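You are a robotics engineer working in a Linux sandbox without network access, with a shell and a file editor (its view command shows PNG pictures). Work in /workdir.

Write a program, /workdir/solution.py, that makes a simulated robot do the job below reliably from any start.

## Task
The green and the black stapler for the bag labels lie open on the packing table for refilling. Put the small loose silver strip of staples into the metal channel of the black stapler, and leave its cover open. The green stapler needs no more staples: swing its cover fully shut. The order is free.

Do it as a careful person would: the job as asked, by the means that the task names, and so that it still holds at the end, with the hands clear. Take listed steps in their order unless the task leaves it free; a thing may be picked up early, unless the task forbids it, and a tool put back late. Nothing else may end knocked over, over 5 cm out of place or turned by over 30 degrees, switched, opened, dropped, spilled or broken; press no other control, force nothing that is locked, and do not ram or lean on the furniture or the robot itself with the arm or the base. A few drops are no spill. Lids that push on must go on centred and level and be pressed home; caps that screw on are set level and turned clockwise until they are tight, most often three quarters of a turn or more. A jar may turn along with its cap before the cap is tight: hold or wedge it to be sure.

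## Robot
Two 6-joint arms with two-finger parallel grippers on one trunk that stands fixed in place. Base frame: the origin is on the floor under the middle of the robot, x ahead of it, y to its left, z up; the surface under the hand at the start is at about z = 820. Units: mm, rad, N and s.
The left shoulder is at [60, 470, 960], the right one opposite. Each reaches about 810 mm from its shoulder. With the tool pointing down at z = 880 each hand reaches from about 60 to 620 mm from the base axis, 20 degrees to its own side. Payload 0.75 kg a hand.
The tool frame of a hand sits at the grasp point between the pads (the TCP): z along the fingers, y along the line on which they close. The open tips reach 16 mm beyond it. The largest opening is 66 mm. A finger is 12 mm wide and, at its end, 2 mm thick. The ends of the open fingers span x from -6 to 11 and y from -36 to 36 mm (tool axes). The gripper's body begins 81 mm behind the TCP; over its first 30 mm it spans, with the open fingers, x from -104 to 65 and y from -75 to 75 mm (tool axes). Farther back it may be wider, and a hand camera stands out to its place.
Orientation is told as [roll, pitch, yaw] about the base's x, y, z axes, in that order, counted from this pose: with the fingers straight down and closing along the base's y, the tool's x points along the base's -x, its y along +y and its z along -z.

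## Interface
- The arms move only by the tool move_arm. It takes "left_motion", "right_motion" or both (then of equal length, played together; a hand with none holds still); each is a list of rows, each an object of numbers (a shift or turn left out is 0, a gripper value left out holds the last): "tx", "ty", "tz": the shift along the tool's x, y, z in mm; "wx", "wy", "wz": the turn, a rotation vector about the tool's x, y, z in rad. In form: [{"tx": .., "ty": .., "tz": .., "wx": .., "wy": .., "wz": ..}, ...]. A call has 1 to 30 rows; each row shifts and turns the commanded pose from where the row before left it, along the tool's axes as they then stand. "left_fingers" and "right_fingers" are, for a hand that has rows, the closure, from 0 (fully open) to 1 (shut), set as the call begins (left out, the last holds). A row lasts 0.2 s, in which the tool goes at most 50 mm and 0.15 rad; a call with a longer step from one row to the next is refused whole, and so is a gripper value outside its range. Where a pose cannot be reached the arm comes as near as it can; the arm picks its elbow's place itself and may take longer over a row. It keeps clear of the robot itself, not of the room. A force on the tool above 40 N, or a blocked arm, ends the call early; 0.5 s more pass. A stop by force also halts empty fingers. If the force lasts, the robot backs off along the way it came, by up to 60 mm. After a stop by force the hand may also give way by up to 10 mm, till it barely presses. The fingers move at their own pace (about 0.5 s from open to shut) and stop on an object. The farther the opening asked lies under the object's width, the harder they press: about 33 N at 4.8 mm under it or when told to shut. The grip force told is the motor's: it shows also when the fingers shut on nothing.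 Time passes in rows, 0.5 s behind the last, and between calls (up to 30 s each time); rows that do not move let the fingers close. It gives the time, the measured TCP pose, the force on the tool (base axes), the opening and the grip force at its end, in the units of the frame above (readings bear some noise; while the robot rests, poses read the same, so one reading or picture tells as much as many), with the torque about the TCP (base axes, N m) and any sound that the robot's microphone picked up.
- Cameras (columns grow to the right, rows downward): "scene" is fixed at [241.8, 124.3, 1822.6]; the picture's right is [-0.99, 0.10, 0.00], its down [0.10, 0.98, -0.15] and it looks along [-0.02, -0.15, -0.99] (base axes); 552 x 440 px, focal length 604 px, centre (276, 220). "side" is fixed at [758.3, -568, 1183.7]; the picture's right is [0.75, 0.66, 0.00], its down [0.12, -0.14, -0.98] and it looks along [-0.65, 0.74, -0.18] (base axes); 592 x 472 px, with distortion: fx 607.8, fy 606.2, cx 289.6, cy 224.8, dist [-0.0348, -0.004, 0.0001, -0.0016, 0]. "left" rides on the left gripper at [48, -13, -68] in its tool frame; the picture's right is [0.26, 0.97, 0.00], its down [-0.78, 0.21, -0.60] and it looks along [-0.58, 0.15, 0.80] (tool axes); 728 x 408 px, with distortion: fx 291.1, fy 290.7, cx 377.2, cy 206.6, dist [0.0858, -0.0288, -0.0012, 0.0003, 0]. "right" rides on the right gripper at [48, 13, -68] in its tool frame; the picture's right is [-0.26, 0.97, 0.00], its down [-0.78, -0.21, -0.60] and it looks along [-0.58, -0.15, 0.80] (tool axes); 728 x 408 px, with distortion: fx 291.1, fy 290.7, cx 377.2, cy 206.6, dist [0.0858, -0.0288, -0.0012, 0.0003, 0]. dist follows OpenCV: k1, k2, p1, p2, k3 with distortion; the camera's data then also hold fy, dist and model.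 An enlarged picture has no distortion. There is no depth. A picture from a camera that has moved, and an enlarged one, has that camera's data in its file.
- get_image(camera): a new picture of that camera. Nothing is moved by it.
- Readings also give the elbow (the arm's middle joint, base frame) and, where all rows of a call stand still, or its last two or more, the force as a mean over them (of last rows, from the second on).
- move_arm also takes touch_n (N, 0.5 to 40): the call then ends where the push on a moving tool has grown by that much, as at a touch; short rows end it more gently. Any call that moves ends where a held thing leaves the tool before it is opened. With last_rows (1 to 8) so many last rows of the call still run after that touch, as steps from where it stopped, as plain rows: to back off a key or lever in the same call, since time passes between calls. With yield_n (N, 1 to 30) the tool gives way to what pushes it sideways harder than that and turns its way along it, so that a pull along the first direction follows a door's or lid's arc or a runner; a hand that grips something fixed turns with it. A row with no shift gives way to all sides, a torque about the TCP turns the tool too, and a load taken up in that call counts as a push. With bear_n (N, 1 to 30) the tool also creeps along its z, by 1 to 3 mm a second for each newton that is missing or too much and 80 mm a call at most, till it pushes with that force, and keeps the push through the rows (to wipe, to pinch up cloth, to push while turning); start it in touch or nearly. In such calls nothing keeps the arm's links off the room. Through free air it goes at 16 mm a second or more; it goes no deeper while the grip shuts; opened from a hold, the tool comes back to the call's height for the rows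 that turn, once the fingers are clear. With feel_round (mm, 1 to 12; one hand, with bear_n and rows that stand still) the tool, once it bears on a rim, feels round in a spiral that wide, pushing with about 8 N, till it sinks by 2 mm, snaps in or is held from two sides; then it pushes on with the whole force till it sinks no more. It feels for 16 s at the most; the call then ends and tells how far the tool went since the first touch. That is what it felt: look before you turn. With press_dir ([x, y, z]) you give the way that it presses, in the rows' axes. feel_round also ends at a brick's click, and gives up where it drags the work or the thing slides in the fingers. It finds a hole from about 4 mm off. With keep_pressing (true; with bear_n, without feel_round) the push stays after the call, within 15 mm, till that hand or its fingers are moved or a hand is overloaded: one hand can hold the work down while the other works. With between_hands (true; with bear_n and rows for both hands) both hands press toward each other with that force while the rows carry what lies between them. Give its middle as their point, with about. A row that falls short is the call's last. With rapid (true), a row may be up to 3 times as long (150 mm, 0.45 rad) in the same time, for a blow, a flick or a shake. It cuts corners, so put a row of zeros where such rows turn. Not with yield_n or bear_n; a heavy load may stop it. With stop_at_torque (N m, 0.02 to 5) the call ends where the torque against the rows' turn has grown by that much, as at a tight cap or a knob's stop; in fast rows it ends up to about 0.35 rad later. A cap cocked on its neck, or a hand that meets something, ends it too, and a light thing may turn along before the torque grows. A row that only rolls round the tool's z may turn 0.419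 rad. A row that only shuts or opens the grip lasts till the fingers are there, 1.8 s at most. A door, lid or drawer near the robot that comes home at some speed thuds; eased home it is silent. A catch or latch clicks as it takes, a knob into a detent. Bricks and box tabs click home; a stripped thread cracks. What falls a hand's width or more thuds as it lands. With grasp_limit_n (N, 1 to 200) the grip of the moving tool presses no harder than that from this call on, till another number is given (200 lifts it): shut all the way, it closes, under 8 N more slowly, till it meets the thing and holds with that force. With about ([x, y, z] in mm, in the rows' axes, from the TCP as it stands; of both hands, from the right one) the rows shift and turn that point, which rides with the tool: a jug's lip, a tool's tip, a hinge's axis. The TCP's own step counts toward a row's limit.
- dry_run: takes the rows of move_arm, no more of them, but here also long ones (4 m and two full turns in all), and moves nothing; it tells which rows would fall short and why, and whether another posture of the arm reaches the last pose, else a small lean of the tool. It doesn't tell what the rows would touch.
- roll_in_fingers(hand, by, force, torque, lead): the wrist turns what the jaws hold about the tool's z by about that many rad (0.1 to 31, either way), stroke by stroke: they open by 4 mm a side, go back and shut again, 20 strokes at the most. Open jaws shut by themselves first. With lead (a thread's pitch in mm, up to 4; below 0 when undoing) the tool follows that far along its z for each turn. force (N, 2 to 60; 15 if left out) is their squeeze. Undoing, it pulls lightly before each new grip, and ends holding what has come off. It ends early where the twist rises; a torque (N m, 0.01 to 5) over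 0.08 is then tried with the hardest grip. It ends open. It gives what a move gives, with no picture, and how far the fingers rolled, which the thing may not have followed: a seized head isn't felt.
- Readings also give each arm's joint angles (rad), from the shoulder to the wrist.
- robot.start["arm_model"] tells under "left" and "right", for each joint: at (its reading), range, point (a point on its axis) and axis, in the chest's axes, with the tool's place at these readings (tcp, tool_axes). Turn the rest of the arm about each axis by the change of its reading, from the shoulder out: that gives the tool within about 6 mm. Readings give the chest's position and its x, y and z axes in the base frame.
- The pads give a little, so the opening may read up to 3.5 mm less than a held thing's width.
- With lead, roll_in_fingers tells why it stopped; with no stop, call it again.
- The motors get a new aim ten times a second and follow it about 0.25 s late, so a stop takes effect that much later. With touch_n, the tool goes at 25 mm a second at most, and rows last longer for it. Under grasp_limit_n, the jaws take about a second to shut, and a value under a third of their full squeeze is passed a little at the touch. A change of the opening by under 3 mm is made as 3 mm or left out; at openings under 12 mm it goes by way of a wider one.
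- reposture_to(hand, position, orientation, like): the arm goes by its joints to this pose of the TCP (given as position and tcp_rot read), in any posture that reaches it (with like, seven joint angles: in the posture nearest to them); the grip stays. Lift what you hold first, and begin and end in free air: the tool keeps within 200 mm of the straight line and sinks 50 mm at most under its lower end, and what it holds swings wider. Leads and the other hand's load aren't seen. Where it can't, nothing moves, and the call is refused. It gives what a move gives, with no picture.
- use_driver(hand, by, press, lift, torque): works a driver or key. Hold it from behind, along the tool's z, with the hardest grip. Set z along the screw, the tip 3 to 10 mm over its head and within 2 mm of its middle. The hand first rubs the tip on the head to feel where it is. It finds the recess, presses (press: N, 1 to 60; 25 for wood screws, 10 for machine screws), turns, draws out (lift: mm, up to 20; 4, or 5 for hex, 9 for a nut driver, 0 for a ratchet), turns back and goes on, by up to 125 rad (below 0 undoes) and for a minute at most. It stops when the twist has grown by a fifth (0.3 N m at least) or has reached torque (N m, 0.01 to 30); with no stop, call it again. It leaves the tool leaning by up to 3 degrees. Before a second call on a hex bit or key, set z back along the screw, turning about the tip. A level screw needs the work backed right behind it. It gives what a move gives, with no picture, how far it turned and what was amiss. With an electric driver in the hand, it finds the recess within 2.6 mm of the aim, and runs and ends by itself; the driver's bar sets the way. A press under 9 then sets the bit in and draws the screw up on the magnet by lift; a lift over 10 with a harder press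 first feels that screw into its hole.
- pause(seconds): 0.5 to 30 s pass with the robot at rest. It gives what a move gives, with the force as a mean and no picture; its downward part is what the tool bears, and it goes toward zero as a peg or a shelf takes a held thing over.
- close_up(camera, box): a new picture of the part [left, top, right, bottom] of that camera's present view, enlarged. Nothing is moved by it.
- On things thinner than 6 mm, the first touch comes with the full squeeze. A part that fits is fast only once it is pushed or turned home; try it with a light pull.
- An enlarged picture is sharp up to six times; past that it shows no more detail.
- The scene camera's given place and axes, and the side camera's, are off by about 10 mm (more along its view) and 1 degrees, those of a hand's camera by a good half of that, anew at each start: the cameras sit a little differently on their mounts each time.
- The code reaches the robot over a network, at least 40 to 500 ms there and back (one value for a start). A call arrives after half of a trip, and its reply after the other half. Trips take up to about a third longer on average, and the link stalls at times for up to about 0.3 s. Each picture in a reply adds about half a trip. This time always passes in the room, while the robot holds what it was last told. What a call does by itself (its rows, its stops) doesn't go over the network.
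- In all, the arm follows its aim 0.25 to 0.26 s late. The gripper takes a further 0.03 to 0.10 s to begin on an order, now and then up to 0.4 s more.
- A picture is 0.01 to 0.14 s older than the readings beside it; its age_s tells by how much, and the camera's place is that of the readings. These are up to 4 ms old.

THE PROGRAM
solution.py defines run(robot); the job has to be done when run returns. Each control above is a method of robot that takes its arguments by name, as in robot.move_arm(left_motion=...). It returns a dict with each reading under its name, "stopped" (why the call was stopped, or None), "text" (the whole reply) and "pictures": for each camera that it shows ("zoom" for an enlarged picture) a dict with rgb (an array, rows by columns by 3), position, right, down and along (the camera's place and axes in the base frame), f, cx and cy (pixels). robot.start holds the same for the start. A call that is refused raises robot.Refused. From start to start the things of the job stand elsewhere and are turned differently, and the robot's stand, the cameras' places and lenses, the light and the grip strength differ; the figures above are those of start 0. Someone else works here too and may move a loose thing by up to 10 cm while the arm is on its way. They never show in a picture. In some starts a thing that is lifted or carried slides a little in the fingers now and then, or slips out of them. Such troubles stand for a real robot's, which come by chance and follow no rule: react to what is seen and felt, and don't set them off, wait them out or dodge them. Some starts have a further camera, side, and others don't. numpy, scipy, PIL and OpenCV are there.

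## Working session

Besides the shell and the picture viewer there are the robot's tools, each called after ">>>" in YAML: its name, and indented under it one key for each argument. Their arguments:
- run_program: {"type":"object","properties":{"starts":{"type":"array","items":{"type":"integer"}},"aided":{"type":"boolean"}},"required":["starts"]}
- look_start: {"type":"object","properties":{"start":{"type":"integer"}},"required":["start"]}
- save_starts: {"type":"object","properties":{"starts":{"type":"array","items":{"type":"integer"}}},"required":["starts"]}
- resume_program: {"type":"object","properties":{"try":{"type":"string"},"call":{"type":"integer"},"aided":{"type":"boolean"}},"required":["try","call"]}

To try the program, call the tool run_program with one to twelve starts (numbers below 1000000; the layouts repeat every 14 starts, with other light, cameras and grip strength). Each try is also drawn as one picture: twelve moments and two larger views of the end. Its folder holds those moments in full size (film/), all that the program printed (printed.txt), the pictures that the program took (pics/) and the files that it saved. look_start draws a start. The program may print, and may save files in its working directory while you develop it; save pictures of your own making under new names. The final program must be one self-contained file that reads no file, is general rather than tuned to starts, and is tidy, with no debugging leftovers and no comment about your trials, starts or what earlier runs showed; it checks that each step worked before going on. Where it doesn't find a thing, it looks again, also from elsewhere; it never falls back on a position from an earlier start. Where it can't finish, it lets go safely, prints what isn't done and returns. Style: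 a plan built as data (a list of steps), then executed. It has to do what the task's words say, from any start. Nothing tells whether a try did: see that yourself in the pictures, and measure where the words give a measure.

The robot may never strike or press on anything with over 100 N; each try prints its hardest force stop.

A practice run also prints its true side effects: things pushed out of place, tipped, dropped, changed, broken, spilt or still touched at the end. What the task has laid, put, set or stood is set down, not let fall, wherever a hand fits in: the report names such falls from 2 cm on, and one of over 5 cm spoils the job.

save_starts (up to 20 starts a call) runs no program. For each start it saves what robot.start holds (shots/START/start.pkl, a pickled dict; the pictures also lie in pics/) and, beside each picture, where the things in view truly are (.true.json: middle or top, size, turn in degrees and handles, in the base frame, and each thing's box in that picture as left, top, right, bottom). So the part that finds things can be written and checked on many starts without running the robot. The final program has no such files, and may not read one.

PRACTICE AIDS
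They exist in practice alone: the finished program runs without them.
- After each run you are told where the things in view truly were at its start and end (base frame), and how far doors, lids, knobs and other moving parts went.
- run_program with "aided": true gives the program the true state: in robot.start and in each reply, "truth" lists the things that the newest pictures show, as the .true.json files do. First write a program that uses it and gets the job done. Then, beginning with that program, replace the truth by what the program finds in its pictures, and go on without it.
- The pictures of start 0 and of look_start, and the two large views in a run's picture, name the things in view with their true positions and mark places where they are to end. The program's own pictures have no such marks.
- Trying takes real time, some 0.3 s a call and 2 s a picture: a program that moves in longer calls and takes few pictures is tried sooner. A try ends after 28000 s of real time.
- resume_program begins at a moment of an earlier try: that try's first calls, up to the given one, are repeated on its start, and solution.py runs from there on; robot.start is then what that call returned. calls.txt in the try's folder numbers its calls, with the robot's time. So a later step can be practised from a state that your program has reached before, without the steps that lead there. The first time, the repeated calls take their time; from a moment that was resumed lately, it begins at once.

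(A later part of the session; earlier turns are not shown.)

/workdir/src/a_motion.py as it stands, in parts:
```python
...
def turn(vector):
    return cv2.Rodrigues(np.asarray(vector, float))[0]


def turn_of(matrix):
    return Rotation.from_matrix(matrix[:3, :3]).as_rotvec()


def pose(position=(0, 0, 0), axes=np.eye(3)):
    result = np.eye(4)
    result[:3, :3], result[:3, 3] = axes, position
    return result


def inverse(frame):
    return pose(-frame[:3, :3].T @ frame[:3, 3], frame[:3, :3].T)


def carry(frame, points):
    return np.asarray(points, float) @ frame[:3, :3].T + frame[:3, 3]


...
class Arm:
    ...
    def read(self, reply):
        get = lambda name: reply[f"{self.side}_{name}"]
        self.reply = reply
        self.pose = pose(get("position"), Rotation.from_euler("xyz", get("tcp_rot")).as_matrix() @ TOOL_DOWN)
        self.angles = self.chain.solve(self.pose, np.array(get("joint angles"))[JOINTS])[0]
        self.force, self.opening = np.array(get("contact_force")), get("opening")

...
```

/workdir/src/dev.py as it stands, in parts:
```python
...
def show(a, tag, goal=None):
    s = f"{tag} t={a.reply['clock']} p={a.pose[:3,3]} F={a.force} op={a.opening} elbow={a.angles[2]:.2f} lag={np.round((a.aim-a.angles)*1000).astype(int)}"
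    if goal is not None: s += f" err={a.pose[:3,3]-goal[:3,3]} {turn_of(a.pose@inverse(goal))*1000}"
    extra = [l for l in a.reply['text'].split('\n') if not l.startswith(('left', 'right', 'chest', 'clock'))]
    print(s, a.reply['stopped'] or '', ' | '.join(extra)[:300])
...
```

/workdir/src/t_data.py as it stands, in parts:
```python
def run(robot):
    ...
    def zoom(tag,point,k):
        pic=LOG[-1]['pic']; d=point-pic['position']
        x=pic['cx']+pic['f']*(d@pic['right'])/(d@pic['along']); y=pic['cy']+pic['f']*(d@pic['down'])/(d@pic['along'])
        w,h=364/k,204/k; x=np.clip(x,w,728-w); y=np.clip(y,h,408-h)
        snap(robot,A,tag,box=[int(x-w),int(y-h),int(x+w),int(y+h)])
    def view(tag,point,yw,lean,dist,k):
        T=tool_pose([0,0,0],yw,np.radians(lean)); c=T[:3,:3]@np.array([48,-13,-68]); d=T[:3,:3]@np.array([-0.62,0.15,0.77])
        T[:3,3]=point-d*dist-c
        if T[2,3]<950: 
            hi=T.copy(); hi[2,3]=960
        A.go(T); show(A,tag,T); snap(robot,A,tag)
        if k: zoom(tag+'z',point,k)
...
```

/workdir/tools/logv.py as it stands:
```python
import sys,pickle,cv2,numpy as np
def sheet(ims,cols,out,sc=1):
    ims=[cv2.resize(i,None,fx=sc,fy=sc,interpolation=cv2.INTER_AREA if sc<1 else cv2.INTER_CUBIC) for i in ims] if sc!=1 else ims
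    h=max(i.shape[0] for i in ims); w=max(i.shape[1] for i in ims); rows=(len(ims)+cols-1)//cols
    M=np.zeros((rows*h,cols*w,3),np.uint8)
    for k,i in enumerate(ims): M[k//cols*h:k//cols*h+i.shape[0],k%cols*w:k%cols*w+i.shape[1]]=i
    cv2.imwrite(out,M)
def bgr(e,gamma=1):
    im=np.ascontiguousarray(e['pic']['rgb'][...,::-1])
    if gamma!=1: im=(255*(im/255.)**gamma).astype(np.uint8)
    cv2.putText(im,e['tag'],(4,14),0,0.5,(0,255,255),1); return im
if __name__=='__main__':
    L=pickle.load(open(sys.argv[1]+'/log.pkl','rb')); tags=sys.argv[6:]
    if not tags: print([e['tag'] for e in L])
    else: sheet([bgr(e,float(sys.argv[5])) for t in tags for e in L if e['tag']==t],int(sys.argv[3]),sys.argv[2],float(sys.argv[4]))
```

View /workdir/view/a.png

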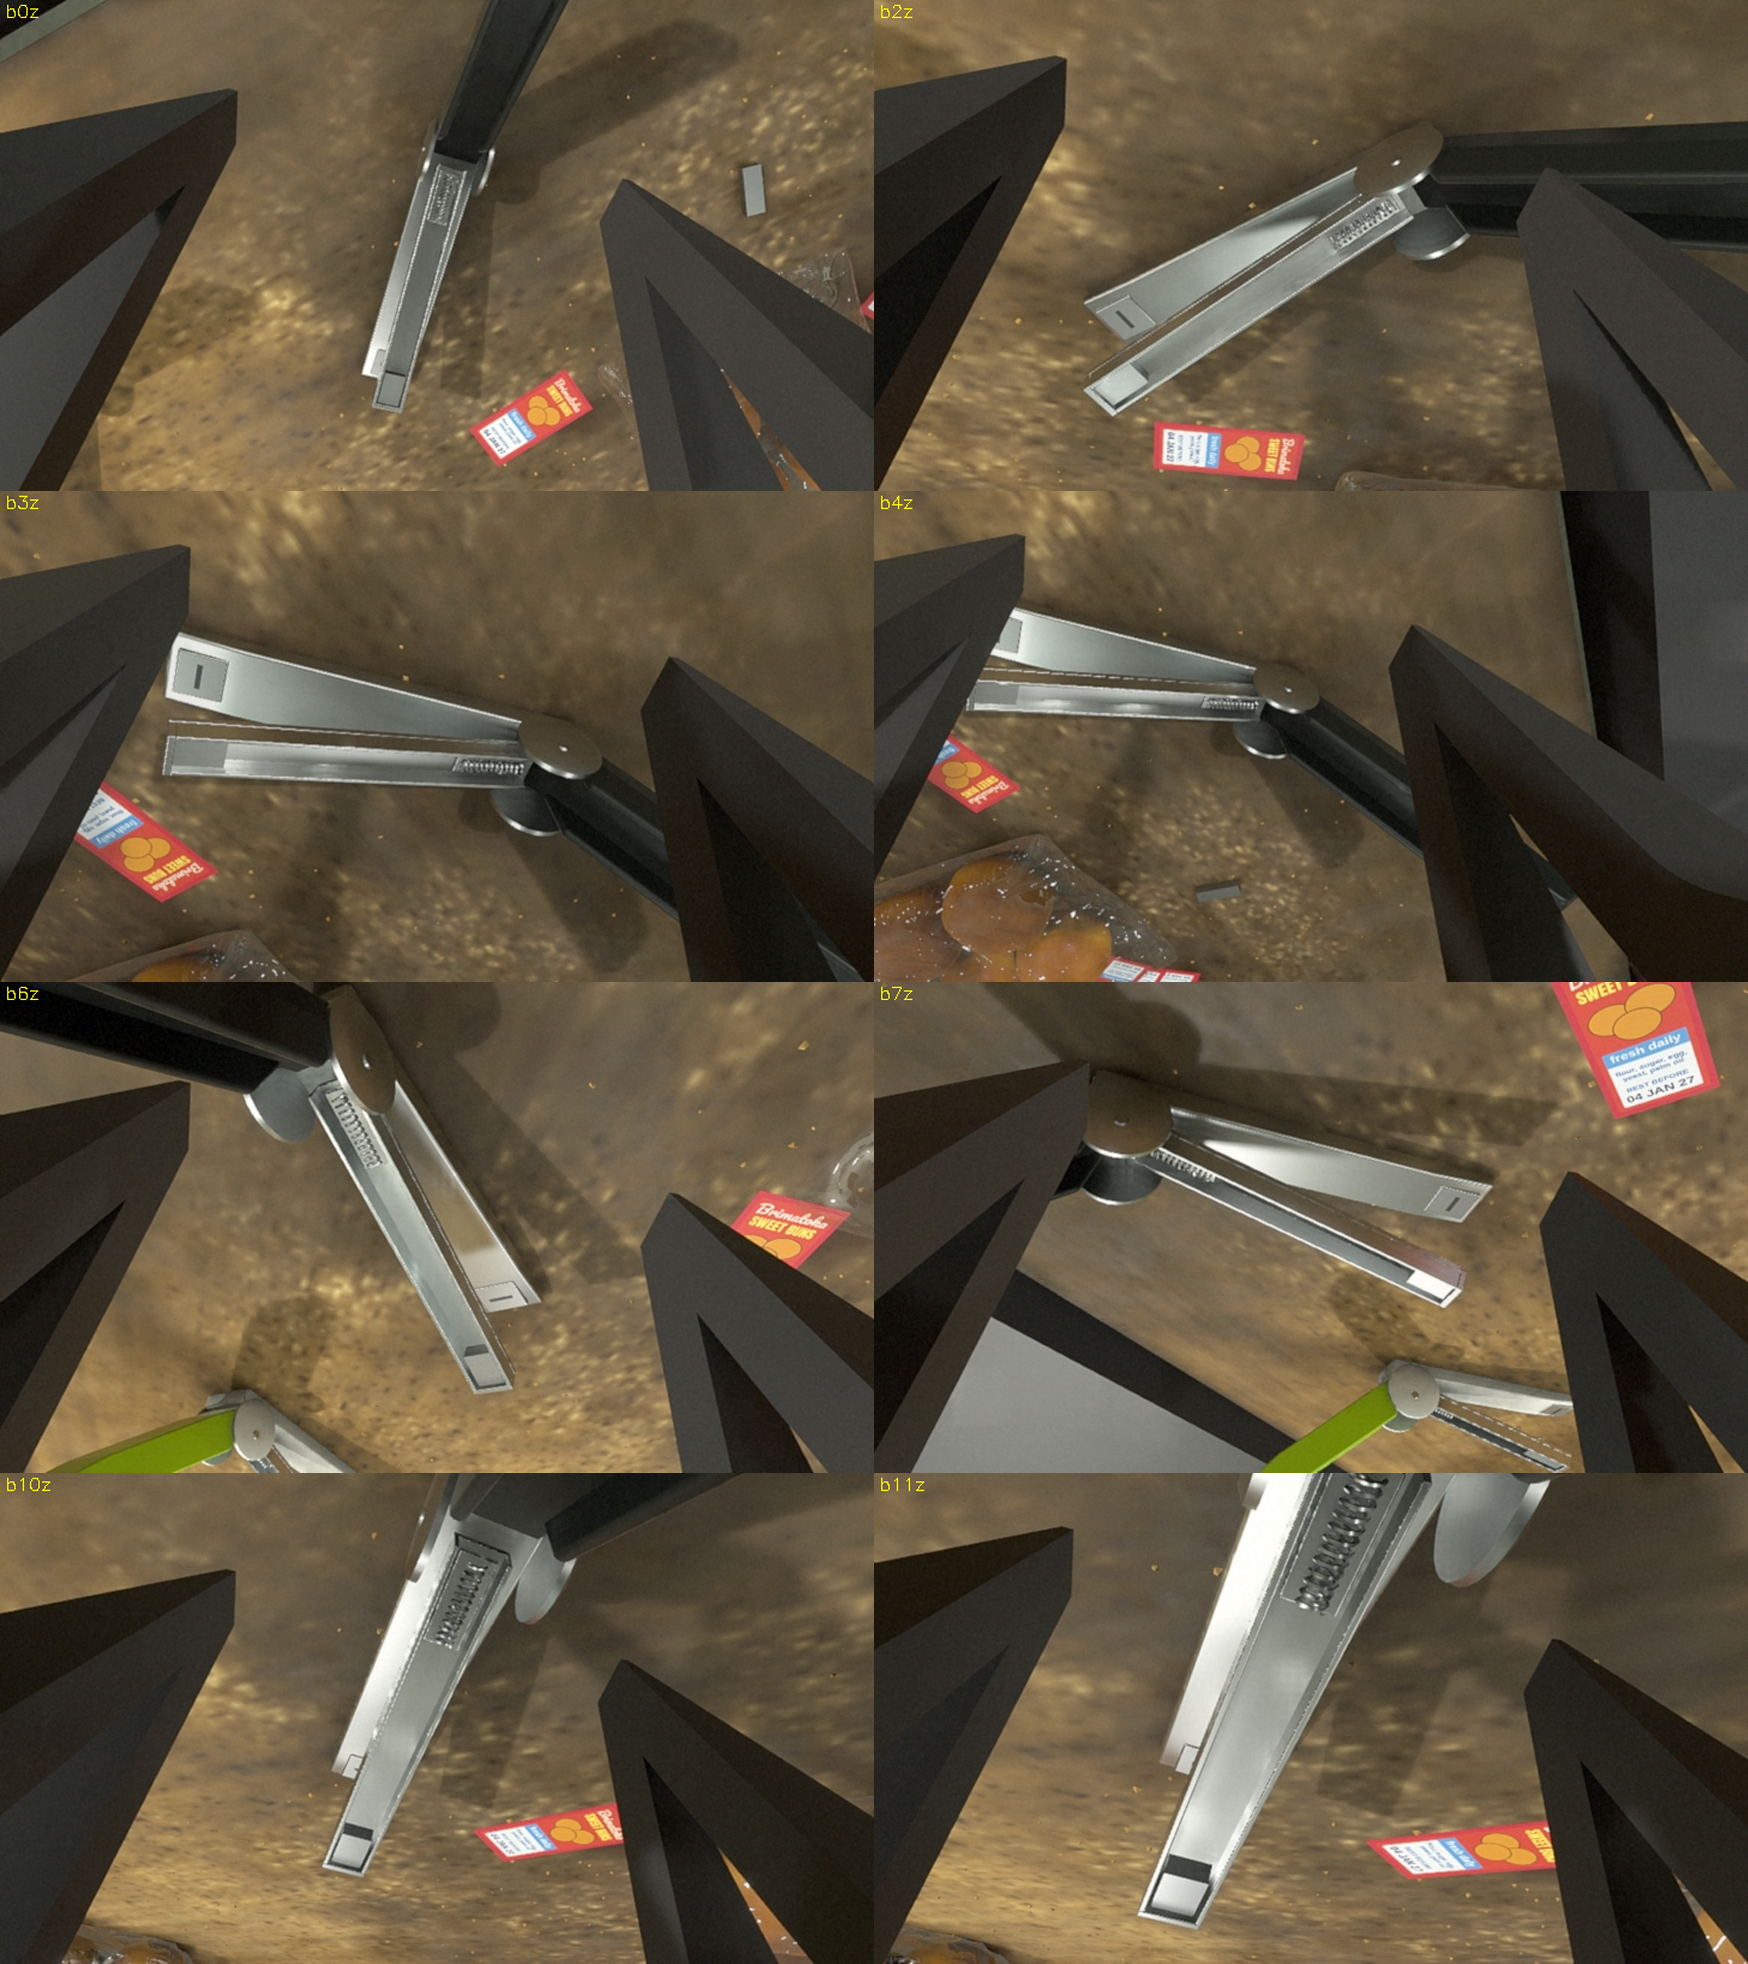

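View /workdir/view/b.png

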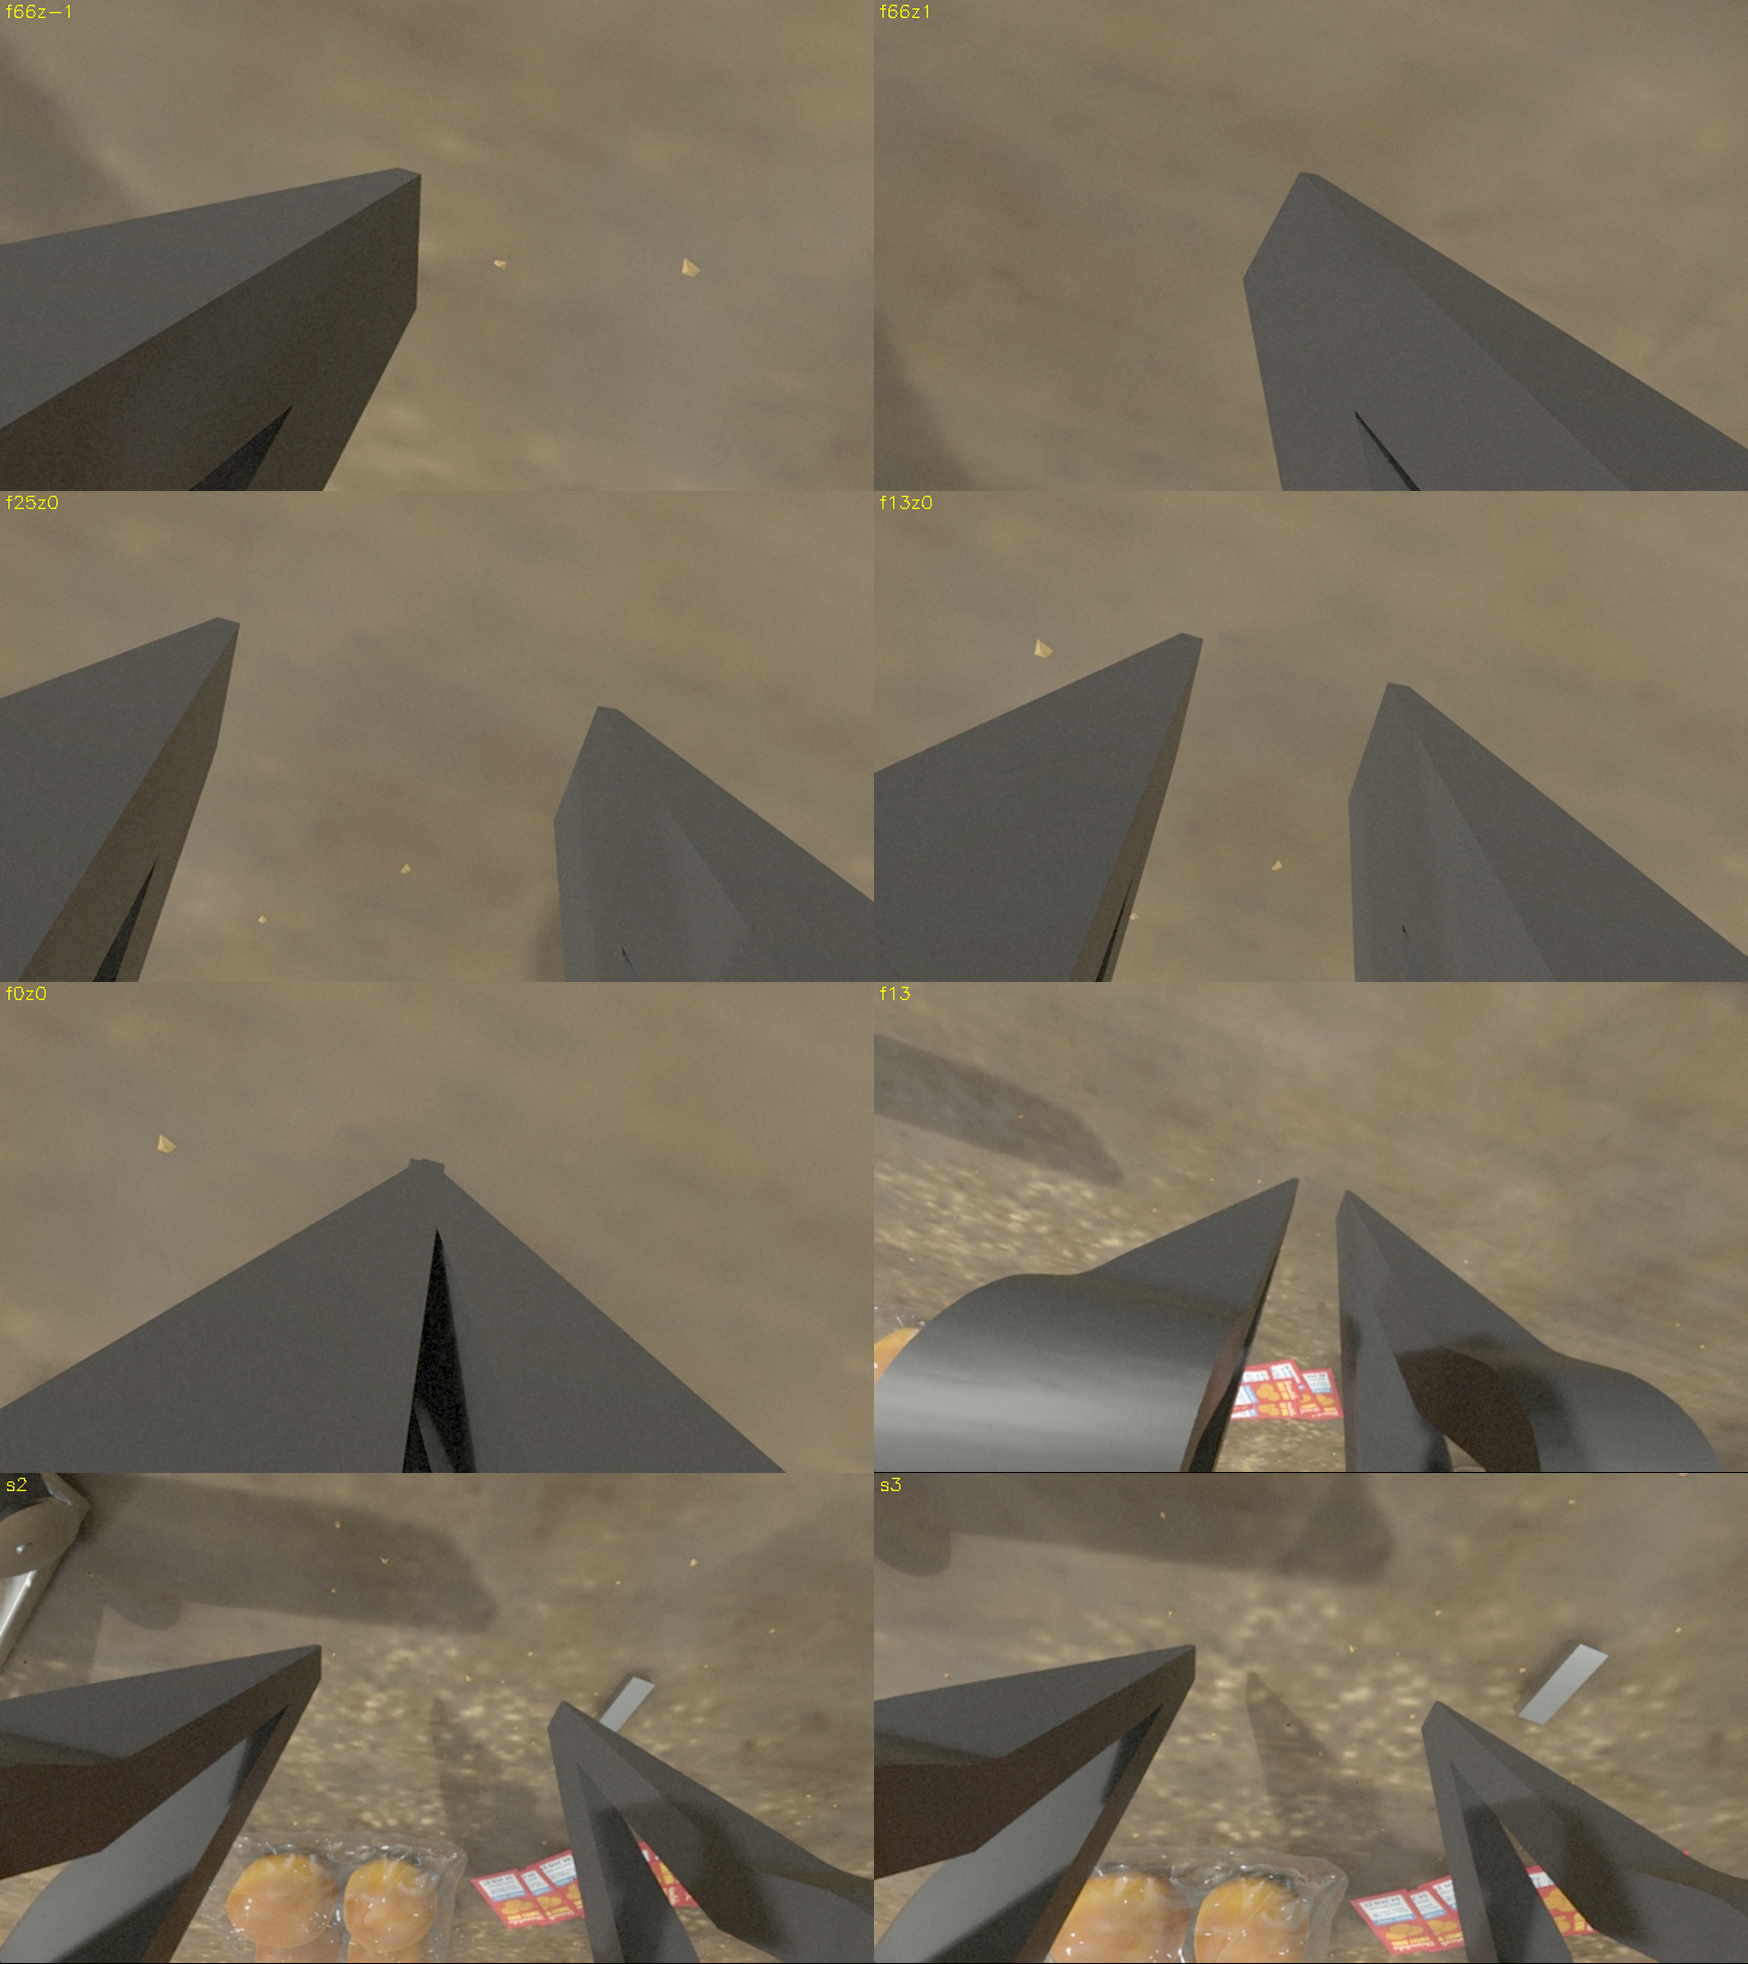

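```bash
cd /workdir
cat > src/b_view.py <<'E'


class View:
    """An undistorted picture with the pose of its camera (x right, y down, z along the view)."""

    def __init__(self, picture):
        self.f, self.centre = picture["f"], np.array([picture["cx"], picture["cy"]]) - 0.5
        self.rgb = picture["rgb"]
        if picture.get("dist") is not None:
            lens = lambda fy: np.array([[self.f, 0, self.centre[0]], [0, fy, self.centre[1]], [0, 0, 1]])
            self.rgb = cv2.undistort(self.rgb, lens(picture["fy"]), np.array(picture["dist"], float), None, lens(self.f))
        axes = np.column_stack([picture["right"], picture["down"], picture["along"]])
        self.frame = pose(picture["position"], Rotation.from_matrix(axes).as_matrix())
        self.size = np.array(self.rgb.shape[1::-1])
        self.log = np.log(cv2.GaussianBlur(self.rgb.astype(np.float32), (0, 0), 0.7) + 8)
        self.free = np.ones(self.rgb.shape[:2], np.float32)

    def pixels(self, points, frame=None):
        """Where points appear that are given in the camera's parent frame."""
        local = carry(inverse(self.frame if frame is None else frame), points)
        return local[..., :2] / np.maximum(local[..., 2:], 1.0) * self.f + self.centre

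    def ground(self, pixels, height, frame=None):
        """The points at that height which these pixels show."""
        frame = self.frame if frame is None else frame
        flat = (np.asarray(pixels, float) - self.centre) / self.f
        rays = np.concatenate([flat, np.ones_like(flat[..., :1])], -1) @ frame[:3, :3].T
        return frame[:3, 3] + rays * (height - frame[2, 3]) / np.minimum(rays[..., 2:], -1e-3)


def sample(image, pixels, outside=0.0):
    """The image's values at any array of pixel positions."""
    flat = np.asarray(pixels, np.float32).reshape(-1, 2)
    padded = np.zeros((-(-len(flat) // 512) * 512, 2), np.float32)
    padded[:len(flat)] = np.clip(flat, -1e4, 1e4)
    values = cv2.remap(image, padded.reshape(-1, 512, 2), None, cv2.INTER_LINEAR,
                       borderMode=cv2.BORDER_CONSTANT, borderValue=(outside,) * 4)
    return values.reshape(-1, *image.shape[2:])[:len(flat)].reshape(np.shape(pixels)[:-1] + image.shape[2:])


def nudged(frame, step):
    """The frame shifted by step[:3] and turned by step[3:], both in its own axes."""
    return frame @ pose(step[:3], turn(step[3:]))


def split(edges, length):
    """Cuts edges (pairs of points) into pieces of about that length."""
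    pieces = []
    for start, end in np.asarray(edges, float):
        knots = np.linspace(start, end, max(1, round(np.linalg.norm(end - start) / length)) + 1)
        pieces += zip(knots[:-1], knots[1:])
    return np.array(pieces)


def across(ends):
    """Unit normals of image segments."""
    run = ends[..., 1, :] - ends[..., 0, :]
    return run[..., ::-1] * [-1, 1] / np.maximum(np.linalg.norm(run, axis=-1, keepdims=True), 1e-6)


def edge_profiles(view, ends, reach):
    """For each image segment the strength of the colour step at each half pixel across it (0 where it is hidden)."""
    shifts = np.arange(-2 * reach - 1, 2 * reach + 2) / 2
    along = ends[:, None, 0] + np.linspace(0.05, 0.95, 12)[:, None] * (ends[:, None, 1] - ends[:, None, 0])
    grid = along[:, :, None] + shifts[:, None] * across(ends)[:, None, None]
    steps = sample(view.log, grid).mean(1)
    steps = steps[:, 2:] - steps[:, :-2]
    strength = np.sqrt(steps.mean(-1) ** 2 + 4 * (steps[..., 0] - steps[..., 2]) ** 2)
    seen = sample(view.free, grid).min(1) > 0.99
    return shifts[1:-1], strength * (seen[:, 2:] & seen[:, :-2])


def find_edges(view, ends, reach):
    """The clearest edge near each image segment: a pixel on it, and its weight."""
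    shifts, strength = edge_profiles(view, ends, int(np.ceil(reach)) + 1)
    peak = (strength[:, 1:-1] > strength[:, :-2]) & (strength[:, 1:-1] >= strength[:, 2:])
    peak &= (strength[:, :-2] > 0) & (strength[:, 2:] > 0)
    merit = peak * np.sqrt(strength[:, 1:-1]) * np.exp(-0.5 * (shifts[1:-1] / reach) ** 2)
    best, rows = merit.argmax(1) + 1, np.arange(len(ends))
    before, top, after = (strength[rows, best + k] for k in (-1, 0, 1))
    shift = shifts[best] + 0.25 * (before - after) / np.minimum(before - 2 * top + after, -1e-9)
    weight = np.clip((top - 0.015) / 0.05, 0, 1) * (merit.max(1) > 0)
    return ends.mean(1) + np.where(weight > 0, shift, 0)[:, None] * across(ends), weight


def misses(ends, pixels):
    """Signed distances of pixels from the lines through image segments."""
    return ((pixels - ends[:, 0]) * across(ends)).sum(-1)
E
cat > tools/base.py <<'E'
import sys,pickle,glob,json
sys.path.insert(0,'/workdir/tools')
from logv import sheet
def load(*names,g=None):
    for n in names: exec(compile(open(f'/workdir/src/{n}.py').read(),f'/workdir/src/{n}.py','exec'),g)
import numpy as np, cv2
np.set_printoptions(precision=2,suppress=True,linewidth=200)
def draw(view,ends,pts=None,w=None,sc=1,gamma=0.7,col=(0,255,0),im=None,tag=None):
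    if im is None:
        im=np.ascontiguousarray(view.rgb[...,::-1]); im=(255*(im/255.)**gamma).astype(np.uint8)
        if sc!=1: im=cv2.resize(im,None,fx=sc,fy=sc,interpolation=cv2.INTER_CUBIC)
    P=lambda p: tuple(np.clip(np.round(((p+0.5)*sc-0.5)*16),-1e6,1e6).astype(int).tolist())
    for a,b in ends: cv2.line(im,P(a*0.8+b*0.2),P(a*0.2+b*0.8),col,1,cv2.LINE_AA,4)
    if pts is not None:
        for p,k in zip(pts,w):
            if k>0: cv2.circle(im,P(p),24,(0,0,255),-1,cv2.LINE_AA,4)
    if tag: cv2.putText(im,tag,(4,14),0,0.5,(0,255,255),1)
    return im
E
cat > tools/fing.py <<'E'
from base import *
load('a_motion','b_view',g=globals())
L={e['tag']:e for e in pickle.load(open('/workdir/runs/007_start0/log.pkl','rb'))}
V={}
for t in L:
    if t[0]=='f':
        v=View(L[t]['pic']); v.frame=inverse(L[t]['tool'])@v.frame; v.op=L[t]['opening']; V[t]=v
M=V['f66'].frame; print(M)
for v in V.values(): v.frame=M
def tri(obs,sg):
    def res(p): return np.concatenate([V[t].pixels(p+[0,sg*V[t].op/2,0])-np.array(x)/1.2 for t,x in obs])
    r=least_squares(res,[0,0,10.]); return r.x,r.fun
man={-1:dict(B=[(398,167),(1182-874,633-491)],A=[(421,174),(1203-874,639-491)],C=[(416,309),(1175-874,762-491)]),
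      1:dict(A=[(426,172),(1388-874,683-491)],B=[(445,175),(1409-874,686-491)],C=[(369,279),(1349-874,799-491)])}
P={}
for sg in man:
    for k,x in man[sg].items():
        P[sg,k],r=tri([(f'f66z{sg}',x[0]),('f13z0',x[1])],sg); print(sg,k,P[sg,k],r)
def shape(x,sg):
    A,B,C=x[0:3],x[3:6],x[6:9]; D=B+[x[9]*40,x[10]*40,-40]; E=C+[x[11]*40,x[12]*40,-40]
    return A,B,C,D,E
def edges(x,sg):
    A,B,C,D,E=shape(x,sg); mix=lambda a,b,k:a+(b-a)*k
    return np.concatenate([split([(mix(B,D,.02),mix(B,D,.75)),(mix(C,E,.02),mix(C,E,.75))],2),split([(mix(A,C,.05),mix(A,C,.95))],1.5),split([(mix(A,B,.2),mix(A,B,.8))],2)])
X0={sg:np.r_[P[sg,'A'],P[sg,'B'],P[sg,'C'],0.3,sg*0.3,-0.3,0] for sg in(-1,1)}
far={-1:dict(D=[(0,244),(0,773-491)],E=[(323,490),(1110-874,490)]),1:dict(D=[(874,449),(874,957-491)],E=[(409,490),(1355-874,490)])}
for sg in (-1,1):
    def res(y):
        x=np.r_[X0[sg][:9],y]; A,B,C,D,E=shape(x,sg); o=[]
        for i,t in enumerate((f'f66z{sg}','f13z0')):
            e=V[t].pixels(np.array([(B,D),(C,E)])+[0,sg*V[t].op/2,0]); o.append(misses(e,np.array([far[sg]['D'][i],far[sg]['E'][i]])/1.2))
        return np.concatenate(o)
    X0[sg][9:]=least_squares(res,X0[sg][9:]).x; print(X0[sg])
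def E2(x,sg):
    A,B,C,D,E=shape(x,sg); o=[]
    for a,b,k0,k1,n in((B,D,.02,.7,12),(C,E,.02,.7,12),(A,C,.05,.95,6),(A,B,.2,.8,1)):
        k=np.linspace(k0,k1,n+1)[:,None]; p=a+(b-a)*k; o+=list(zip(p[:-1],p[1:]))
    return np.array(o)
use=[t for t in V if 'z' in t and t!='f0z0']
x=np.r_[X0[-1],X0[1],0,0,0]
def proj(x,t):
    v=V[t]; F=pose(M[:3,3],turn(x[26:])@M[:3,:3])
    return v.pixels(np.concatenate([E2(x[:13],-1)-Y*v.op/2,E2(x[13:26],1)+Y*v.op/2]),F)
for reach in(4,2,1.5):
    obs={t:find_edges(V[t],proj(x,t),reach) for t in use}
    x0=x.copy()
    r=least_squares(lambda x:np.concatenate([misses(proj(x,t),obs[t][0])*obs[t][1] for t in use]+[x[26:]*[1,1000,1],(x-x0)*0.01]),x,loss='soft_l1',f_scale=0.3); x=r.x
    print(np.sqrt(np.mean(r.fun**2)))
np.set_printoptions(precision=3)
print(x[:13],x[13:26],np.degrees(x[26:]),sep='\n')
for t in V:
    e=proj(x,t); p,w=find_edges(V[t],e,1.5); m=misses(e,p); 
    print(t,V[t].op,np.array([np.median(m[s][w[s]>0]) if (w[s]>0).any() else np.nan for o in(0,31) for s in (slice(o,o+12),slice(o+12,o+24),slice(o+24,o+30))]))
E
cd tools; python3 fing.py; grep -o "stopped in row.*" ../runs/007_start0/printed.txt | cut -c1-500; python3 -c "
import pickle
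e=pickle.load(open('/workdir/runs/007_start0/log.pkl','rb'))[-1]['pic']; print(e['f'],e['cx'],e['cy'],e['rgb'].shape,list(e))"
```

```text
[[  0.26  -0.78  -0.58  47.23]
 [  0.97   0.21   0.15 -12.68]
 [  0.    -0.6    0.8  -67.97]
 [  0.     0.     0.     1.  ]]
-1 B [ 2.11 -3.23 15.11] [ 0.18 -0.79 -0.19  0.83]
-1 A [ 2.04 -1.79 15.06] [ 0.23 -0.97 -0.24  1.02]
-1 C [-7.94 -1.65 14.89] [ 0.24 -1.09 -0.25  1.14]
1 A [ 1.79 -1.7  15.76] [-0.27  1.14  0.25 -1.1 ]
1 B [ 1.84 -0.21 15.89] [-0.23  0.98  0.22 -0.94]
1 C [-8.22 -1.66 15.78] [-0.24  1.09  0.23 -1.05]
[ 2.04 -1.79 15.06  2.11 -3.23 15.11 -7.94 -1.65 14.89  0.18 -0.45 -0.39 -0.1 ]
[ 1.79 -1.7  15.76  1.84 -0.21 15.89 -8.22 -1.66 15.78  0.21  0.42 -0.33  0.1 ]
0.07497949881397542
0.07287310261387285
0.07199509456188179
[ 2.116 -0.984 15.158  2.059 -2.494 15.294 -7.91  -0.887 15.193  0.193 -0.447 -0.371 -0.102]
[ 1.365 -1.    15.148  1.749  0.06  16.191 -8.058 -0.99  15.197  0.195  0.449 -0.363  0.101]
[-0.621  0.     0.092]
f66 66.0 [-0.414  0.472  0.449  0.47  -0.546 -0.593]
f66z-1 66.0 [0.059 0.063 0.045   nan   nan   nan]
f66z1 66.0 [   nan    nan    nan -0.024 -0.05  -0.067]
f45 45.0 [-0.617  0.251  0.242  0.41  -0.492 -0.486]
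f45z-1 45.0 [-0.099 -0.197 -0.194    nan    nan    nan]
f45z1 45.0 [  nan   nan   nan 0.048 0.092 0.112]
f25 24.9 [-0.458  0.364  0.37   0.41  -0.295 -0.581]
f25z0 24.9 [ 0.132  0.159  0.177  0.     0.054 -0.061]
f13 12.9 [-0.468  0.522  0.112  0.388 -0.599 -0.519]
f13z0 12.9 [-0.028 -0.054 -0.049  0.003 -0.008 -0.021]
f0 0.0 [ 2.035  0.643 -0.376  2.266 -0.042 -0.599]
f0z0 0.0 [-0.108  0.78  -0.332    nan  0.286  0.117]
stopped in row 4 (left hand): the force on the tool passed its limit at 40 N (the readings are from after the stop); the commanded pose is now the measured one stops so far: 1, the hardest at 40 N | stopped in row 4 (left hand): the force on the tool passed its limit at 40 N (the readings are from after the stop); the commanded pose is now the measured one
300.9 369.4 206.2 (409, 728, 3) ['position', 'right', 'down', 'along', 'f', 'cx', 'cy', 'age_s', 'rgb']
```

```bash
cd /workdir; python3 - <<'E'
s=open('src/b_view.py').read()
s=s.replace("""        self.log = np.log(cv2.GaussianBlur(self.rgb.astype(np.float32), (0, 0), 0.7) + 8)
""","""        self.soft = cv2.GaussianBlur(self.rgb.astype(np.float32), (0, 0), 0.7) + 8
""")
s=s.replace("""    steps = sample(view.log, grid).mean(1)
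    steps = steps[:, 2:] - steps[:, :-2]
""","""    colours = sample(view.soft, grid, 8.0).mean(1)
    steps = (colours[:, 2:] - colours[:, :-2]) / colours.mean(1, keepdims=True)
""")
s+='''

def table_map(view, corner, scale, size):
    """The table's grain as seen from straight above, and where it is valid."""
    columns, rows = np.meshgrid(np.arange(size), np.arange(size))
    pixels = view.pixels(corner + np.dstack([columns, rows, 0 * rows]) * scale)
    valid = (sample(view.free, pixels) > 0.99).astype(np.float32)
    shade = np.log(sample(view.soft, pixels, 8.0).sum(-1)) * valid
    mean = lambda width: cv2.GaussianBlur(shade, (0, 0), width) / (cv2.GaussianBlur(valid, (0, 0), width) + 1e-4)
    return np.clip(mean(1.0) - mean(4.0), -0.12, 0.12) * valid, valid


def table_ties(first, second, middle, reach, scale=0.6, size=440, half=14):
    """Pixels of two views that show the same spot of the table, with a 2 x 2 weight for each pair."""
    corner = np.array([middle[0] - size * scale / 2, middle[1] - size * scale / 2, TABLE])
    (one, one_valid), (two, two_valid) = (table_map(view, corner, scale, size) for view in (first, second))
    reach, ties = int(reach / scale) + 2, []
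    spots = range(half + reach, size - half - reach, half)
    for row, column in ((row, column) for row in spots for column in spots):
        window = lambda more: np.s_[row - half - more:row + half + more + 1, column - half - more:column + half + more + 1]
        if one_valid[window(0)].mean() < 0.95 or two_valid[window(0)].mean() < 0.8:
            continue
        match = cv2.matchTemplate(two[window(reach)], one[window(0)], cv2.TM_CCOEFF_NORMED)
        _, best, _, (i, j) = cv2.minMaxLoc(match)
        if best < 0.6 or min(i, j) == 0 or max(i, j) == 2 * reach:
            continue
        near = match[j - 1:j + 2, i - 1:i + 2].astype(float)
        mixed = (near[0, 2] + near[2, 0] - near[0, 0] - near[2, 2]) / 4
        curve = np.array([[2 * best - near[1, 0] - near[1, 2], mixed], [mixed, 2 * best - near[0, 1] - near[2, 1]]])
        if np.linalg.eigvalsh(curve)[0] < 0.01:
            continue
        shift = np.linalg.solve(curve, [near[1, 2] - near[1, 0], near[2, 1] - near[0, 1]]) / 2 + [i - reach, j - reach]
        spot = corner + np.array([column, row, 0]) * scale
        ties.append((first.pixels(spot), second.pixels(spot + np.r_[shift, 0] * scale),
                     np.linalg.cholesky(curve / (1.05 - best)).T * 5 / scale))
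    return [np.array(part) for part in zip(*ties)]
'''
s=s.replace('''

class View:''','''

TABLE = 820.0


class View:''',1)
open('src/b_view.py','w').write(s)
E
cat > tools/ba.py <<'E'
from base import *
import time
load('a_motion','b_view',g=globals())
run=sys.argv[1]
L={e['tag']:e for e in pickle.load(open(f'/workdir/runs/{run}/log.pkl','rb'))}
def mk(t):
    v=View(L[t]['pic']); v.read=v.frame.copy(); v.tag=t; v.tool=L[t]['tool']
    lg=np.log(cv2.GaussianBlur(v.soft,(0,0),1.5)); ch=lg[...,0]-lg[...,2]
    wood=(ch>0.3)&(lg.mean(-1)>np.log(32))
    v.free=cv2.erode(cv2.morphologyEx(wood.astype(np.uint8),cv2.MORPH_CLOSE,np.ones((3,3))),np.ones((7,7))).astype(np.float32)
    return v
tags=[t for t in L if t[0] in 'bs' and 'z' not in t]
V=[mk(t) for t in tags]
def solve(V,T,fixed=()):
    F0=[v.frame.copy() for v in V]; n=len(V)
    def res(x):
        F=[nudged(F0[i],x[6*i:6*i+6]) for i in range(n)]; o=[]
        for (i,j),(a,b,W) in T.items():
            d=(V[i].ground(a,TABLE,F[i])-V[j].ground(b,TABLE,F[j]))[:,:2]*(F0[i][2,3]+F0[j][2,3]-2*TABLE)/(F[i][2,3]+F[j][2,3]-2*TABLE)
            o.append(np.einsum('nij,nj->ni',W,d).ravel()*k)
        for i in range(n):
            tool=F[i]@inverse(V[i].read)@V[i].tool
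            o.append((tool[:3,3]-V[i].tool[:3,3])/8); o.append(turn_of(tool@inverse(V[i].tool))/0.1)
        return np.concatenate(o)
    x=np.zeros(6*n)
    for k in (0.1,0.3,1):
        r=least_squares(res,x,loss='cauchy',x_scale=np.tile([1,1,1,.005,.005,.005],n),max_nfev=15); x=r.x
    for i in range(n): V[i].frame=nudged(F0[i],x[6*i:6*i+6])
    return r.fun
mid=lambda a,b:(a.ground(a.centre,TABLE)+b.ground(b.centre,TABLE))/2
for it,reach in enumerate((20,8,3,2)):
    t0=time.time(); T={}
    for i in range(len(V)):
        for j in range(i+1,min(len(V),i+2 if it==0 else i+4)):
            t=table_ties(V[i],V[j],mid(V[i],V[j]),reach,scale=0.8 if it<2 else 0.6)
            if t and len(t[0])>12: T[i,j]=t
    if it>0:
        for i,j in((1,9),(1,10),(0,9),(2,10),(1,6)):
            t=table_ties(V[i],V[j],mid(V[i],V[j]),reach)
            if t and len(t[0])>12: T[i,j]=t
    t1=time.time(); f=solve(V,T); print(it,len(T),[len(t[0]) for t in T.values()],np.median(abs(f)),np.mean(abs(f)<2),t1-t0,time.time()-t1)
for v in V:
    tool=v.frame@inverse(v.read)@v.tool
    print(v.tag,'dp',tool[:3,3]-v.tool[:3,3],'world',np.degrees(turn_of(tool@inverse(v.tool))),'tool',np.degrees(turn_of(inverse(v.tool)@tool)),L[v.tag]['angles'])
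pickle.dump({v.tag:v.frame for v in V},open(f'/workdir/runs/{run}/frames.pkl','wb'))
E
cd tools; time python3 ba.py 007_start0
```

```text
0 15 [260, 121, 174, 304, 169, 27, 97, 200, 140, 218, 159, 39, 201, 102, 131] 0.5739888754857035 0.9303347280334728 0.9193341732025146 7.24829363822937
1 46 [307, 180, 252, 149, 218, 219, 184, 173, 255, 321, 176, 186, 169, 180, 105, 136, 142, 173, 165, 215, 159, 286, 167, 142, 241, 172, 136, 245, 151, 129, 160, 80, 48, 44, 21, 192, 146, 96, 88, 66, 123, 297, 197, 310, 208, 186] 0.49279559678713725 0.9661196071117742 4.680175065994263 9.922282457351685
2 47 [361, 283, 308, 234, 277, 284, 312, 308, 385, 430, 301, 255, 282, 250, 158, 215, 150, 213, 210, 293, 207, 272, 144, 163, 262, 231, 204, 286, 198, 227, 226, 128, 95, 80, 49, 32, 337, 262, 168, 170, 138, 216, 327, 216, 330, 217, 193] 0.5707795405473756 0.9505258344764518 5.193615436553955 11.053376913070679
3 47 [358, 283, 302, 233, 275, 282, 310, 308, 380, 416, 301, 257, 286, 255, 152, 210, 156, 213, 214, 301, 209, 282, 144, 159, 271, 232, 202, 286, 198, 228, 221, 136, 92, 80, 51, 32, 335, 265, 172, 171, 133, 209, 323, 215, 328, 215, 195] 0.5797744366097201 0.9510710362504577 4.929386138916016 10.59404444694519
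b0 dp [0.31 4.35 3.1 ] world [-0.25  2.23  1.76] tool [ 2.26  1.41 -1.04] [0.99 0.73 0.69 0.08 2.07 0.23]
b1 dp [-0.94  3.38 -0.59] world [-0.75  2.93  3.71] tool [ 2.64  1.56 -3.68] [1.02 0.35 1.49 0.   1.31 0.24]
b2 dp [-3.74  1.19 -0.24] world [-0.26  3.37  3.35] tool [ 0.55  3.36 -3.33] [ 1.11  0.51  1.23 -0.    1.41  1.02]
b3 dp [-3.15 -3.32 -0.05] world [-0.34  3.95  2.34] tool [-2.57  3.03 -2.33] [1.09 0.89 0.55 0.   1.7  1.88]
b4 dp [-3.52 -3.04  0.03] world [-0.28  3.94  2.43] tool [-2.63  3.   -2.37] [ 1.11  0.83  0.64 -0.    1.69  1.9 ]
b5 dp [-3.14  2.09 -2.83] world [-0.49  3.46  3.97] tool [-0.28  3.41 -4.04] [ 1.18  0.5   1.34 -0.17  1.22  1.24]
b6 dp [ 5.59  0.87 -1.06] world [-1.95  3.06  3.95] tool [ 2.21 -1.98 -4.47] [ 0.8   0.3   1.65  0.15  1.06 -0.85]
b7 dp [ 8.92 -3.69  0.45] world [-2.5   3.07  3.25] tool [-0.46 -3.87 -3.33] [ 0.63  0.59  1.18  0.26  1.4  -1.78]
b8 dp [ 7.37  0.15 -2.63] world [-2.68  2.66  3.  ] tool [ 0.51 -3.72 -3.02] [ 0.86  0.52  1.09 -0.17  1.53 -1.48]
b9 dp [-0.6   3.09 -0.64] world [-0.86  2.96  3.67] tool [ 2.66  1.47 -3.7 ] [ 1.    0.44  1.39 -0.    1.31  0.21]
b10 dp [ 1.47  3.87 -2.91] world [-1.17  3.2   4.48] tool [ 1.94  1.43 -5.08] [ 1.01  0.39  1.65 -0.07  0.87  0.26]
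b11 dp [ 2.79  4.57 -3.77] world [-1.33  3.24  4.74] tool [ 1.4   1.36 -5.56] [ 0.99  0.44  1.69 -0.11  0.68  0.29]
s0 dp [-1.05 -2.   -1.06] world [-1.19  2.89  3.95] tool [ 1.89  2.44 -3.99] [0.81 0.08 1.85 0.01 1.2  0.55]
s1 dp [-1.48 -6.95 -0.49] world [-1.2   3.18  4.24] tool [-0.6   3.34 -4.25] [ 0.78  0.39  1.62 -0.    1.12  1.31]
s2 dp [-0.37 -2.85 -0.7 ] world [-1.29  2.54  4.49] tool [ 1.93  2.09 -4.49] [0.71 0.31 1.8  0.01 1.04 0.44]
s3 dp [-0.22 -3.01 -0.32] world [-1.3   2.41  4.65] tool [ 1.9   1.97 -4.65] [0.68 0.4  1.76 0.   0.99 0.41]
real	0m55.303s
user	1m14.887s
sys	0m1.078s
```

```bash
cd /workdir/tools; cat > geo.py <<'E'
from base import *
load('a_motion','b_view',g=globals())
run='007_start0'
L={e['tag']:e for e in pickle.load(open(f'/workdir/runs/{run}/log.pkl','rb'))}
F=pickle.load(open(f'/workdir/runs/{run}/frames.pkl','rb'))
V={}
for t in F:
    w=View(L[t]['pic']); z=View(L[t+'z']['pic']); z.frame=F[t]@inverse(w.frame)@z.frame; w.frame=F[t]; V[t]=w; V[t+'z']=z
off=dict(b0z=(0,0),b2z=(874,0),b3z=(0,491),b4z=(874,491),b6z=(0,982),b7z=(874,982),b10z=(0,1473),b11z=(874,1473))
def tri(**obs):
    r=least_squares(lambda p:np.concatenate([V[t].pixels(p)-((np.array(x)-off[t]+.5)/1.2-.5) for t,x in obs.items()]),[380,30,840.]); return r.x,np.abs(r.fun).max()
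P=dict(mR=tri(b2z=(1085,392),b3z=(168,738),b6z=(474,1393),b7z=(1446,1306),b11z=(1138,1916),b10z=(323,1867),b0z=(373,407)),
mL=tri(b2z=(1115,414),b3z=(163,773),b6z=(512,1388),b7z=(1461,1291),b11z=(1199,1929),b10z=(360,1876),b0z=(402,413)),
bR=tri(b2z=(1085,303),b3z=(179,633),b11z=(1160,1762),b10z=(333,1770),b0z=(362,373),b7z=(1463,1221)),
bL=tri(b3z=(166,695),b6z=(540,1302),b7z=(1492,1187)),
pR=tri(b2z=(1396,162),b3z=(563,748),b4z=(1288,689),b0z=(423,149)),pL=tri(b6z=(366,1063),b7z=(1121,1122),b0z=(493,163)))
piv=(P['pR'][0]+P['pL'][0])/2; d=(P['mR'][0]+P['mL'][0])/2-piv; yaw=np.arctan2(d[1],d[0]); S=pose([piv[0],piv[1],TABLE],turn(Z*yaw))
MG=S@pose([0,0,19],turn(-Y*np.radians(14)))
if __name__=='__main__':
    print(piv,np.degrees(yaw))
    for k,(p,e) in P.items(): print(k,carry(inverse(S),p),carry(inverse(MG),p),round(e,1))
    def ortho(t,T,z,x0=-15,x1=135,y0=-18,y1=18,k=10):
        xs,ys=np.meshgrid(np.arange(x0*k,x1*k)/k,-np.arange(y0*k,y1*k)/k)
        im=sample(V[t].rgb[...,::-1].copy(),V[t].pixels(carry(T,np.dstack([xs,ys,xs*0+z])))); im=(255*(im/255.)**0.8).astype(np.uint8).copy()
        for x in range(-10,x1,10): cv2.line(im,((x-x0)*k,0),((x-x0)*k,8),(0,255,255),1); cv2.putText(im,str(x),((x-x0)*k+2,20),0,.4,(0,255,255),1)
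        for y in range(y0,y1): cv2.line(im,(0,(y-y0)*k),(14 if y%5==0 else 6,(y-y0)*k),(0,255,255),1)
        cv2.putText(im,t,(20,40),0,.6,(0,255,255),1); return im
    zt=(carry(inverse(MG),P['mR'][0])[2]+carry(inverse(MG),P['mL'][0])[2])/2
    sheet([ortho(t,MG,zt,y0=-14,y1=14) for t in('b11z','b10z','b9z','b2z','b6z')],1,'../view/a.png')
E
python3 geo.py
```

```text
[334.42  73.88 840.5 ] -46.28238546890687
mR [113.11  -6.42  44.74] [115.98  -6.42  -2.39] 1.6
mL [112.88   6.42  44.54] [115.71   6.42  -2.52] 2.4
bR [122.07 -11.76   4.33] [114.9  -11.76 -43.76] 3.1
bL [122.67  11.34   4.29] [115.47  11.34 -43.95] 1.0
pR [  0.26 -15.08  20.12] [  0.52 -15.08   1.02] 0.7
pL [-0.26 15.08 20.88] [ 0.2  15.08  1.88] 3.7
```

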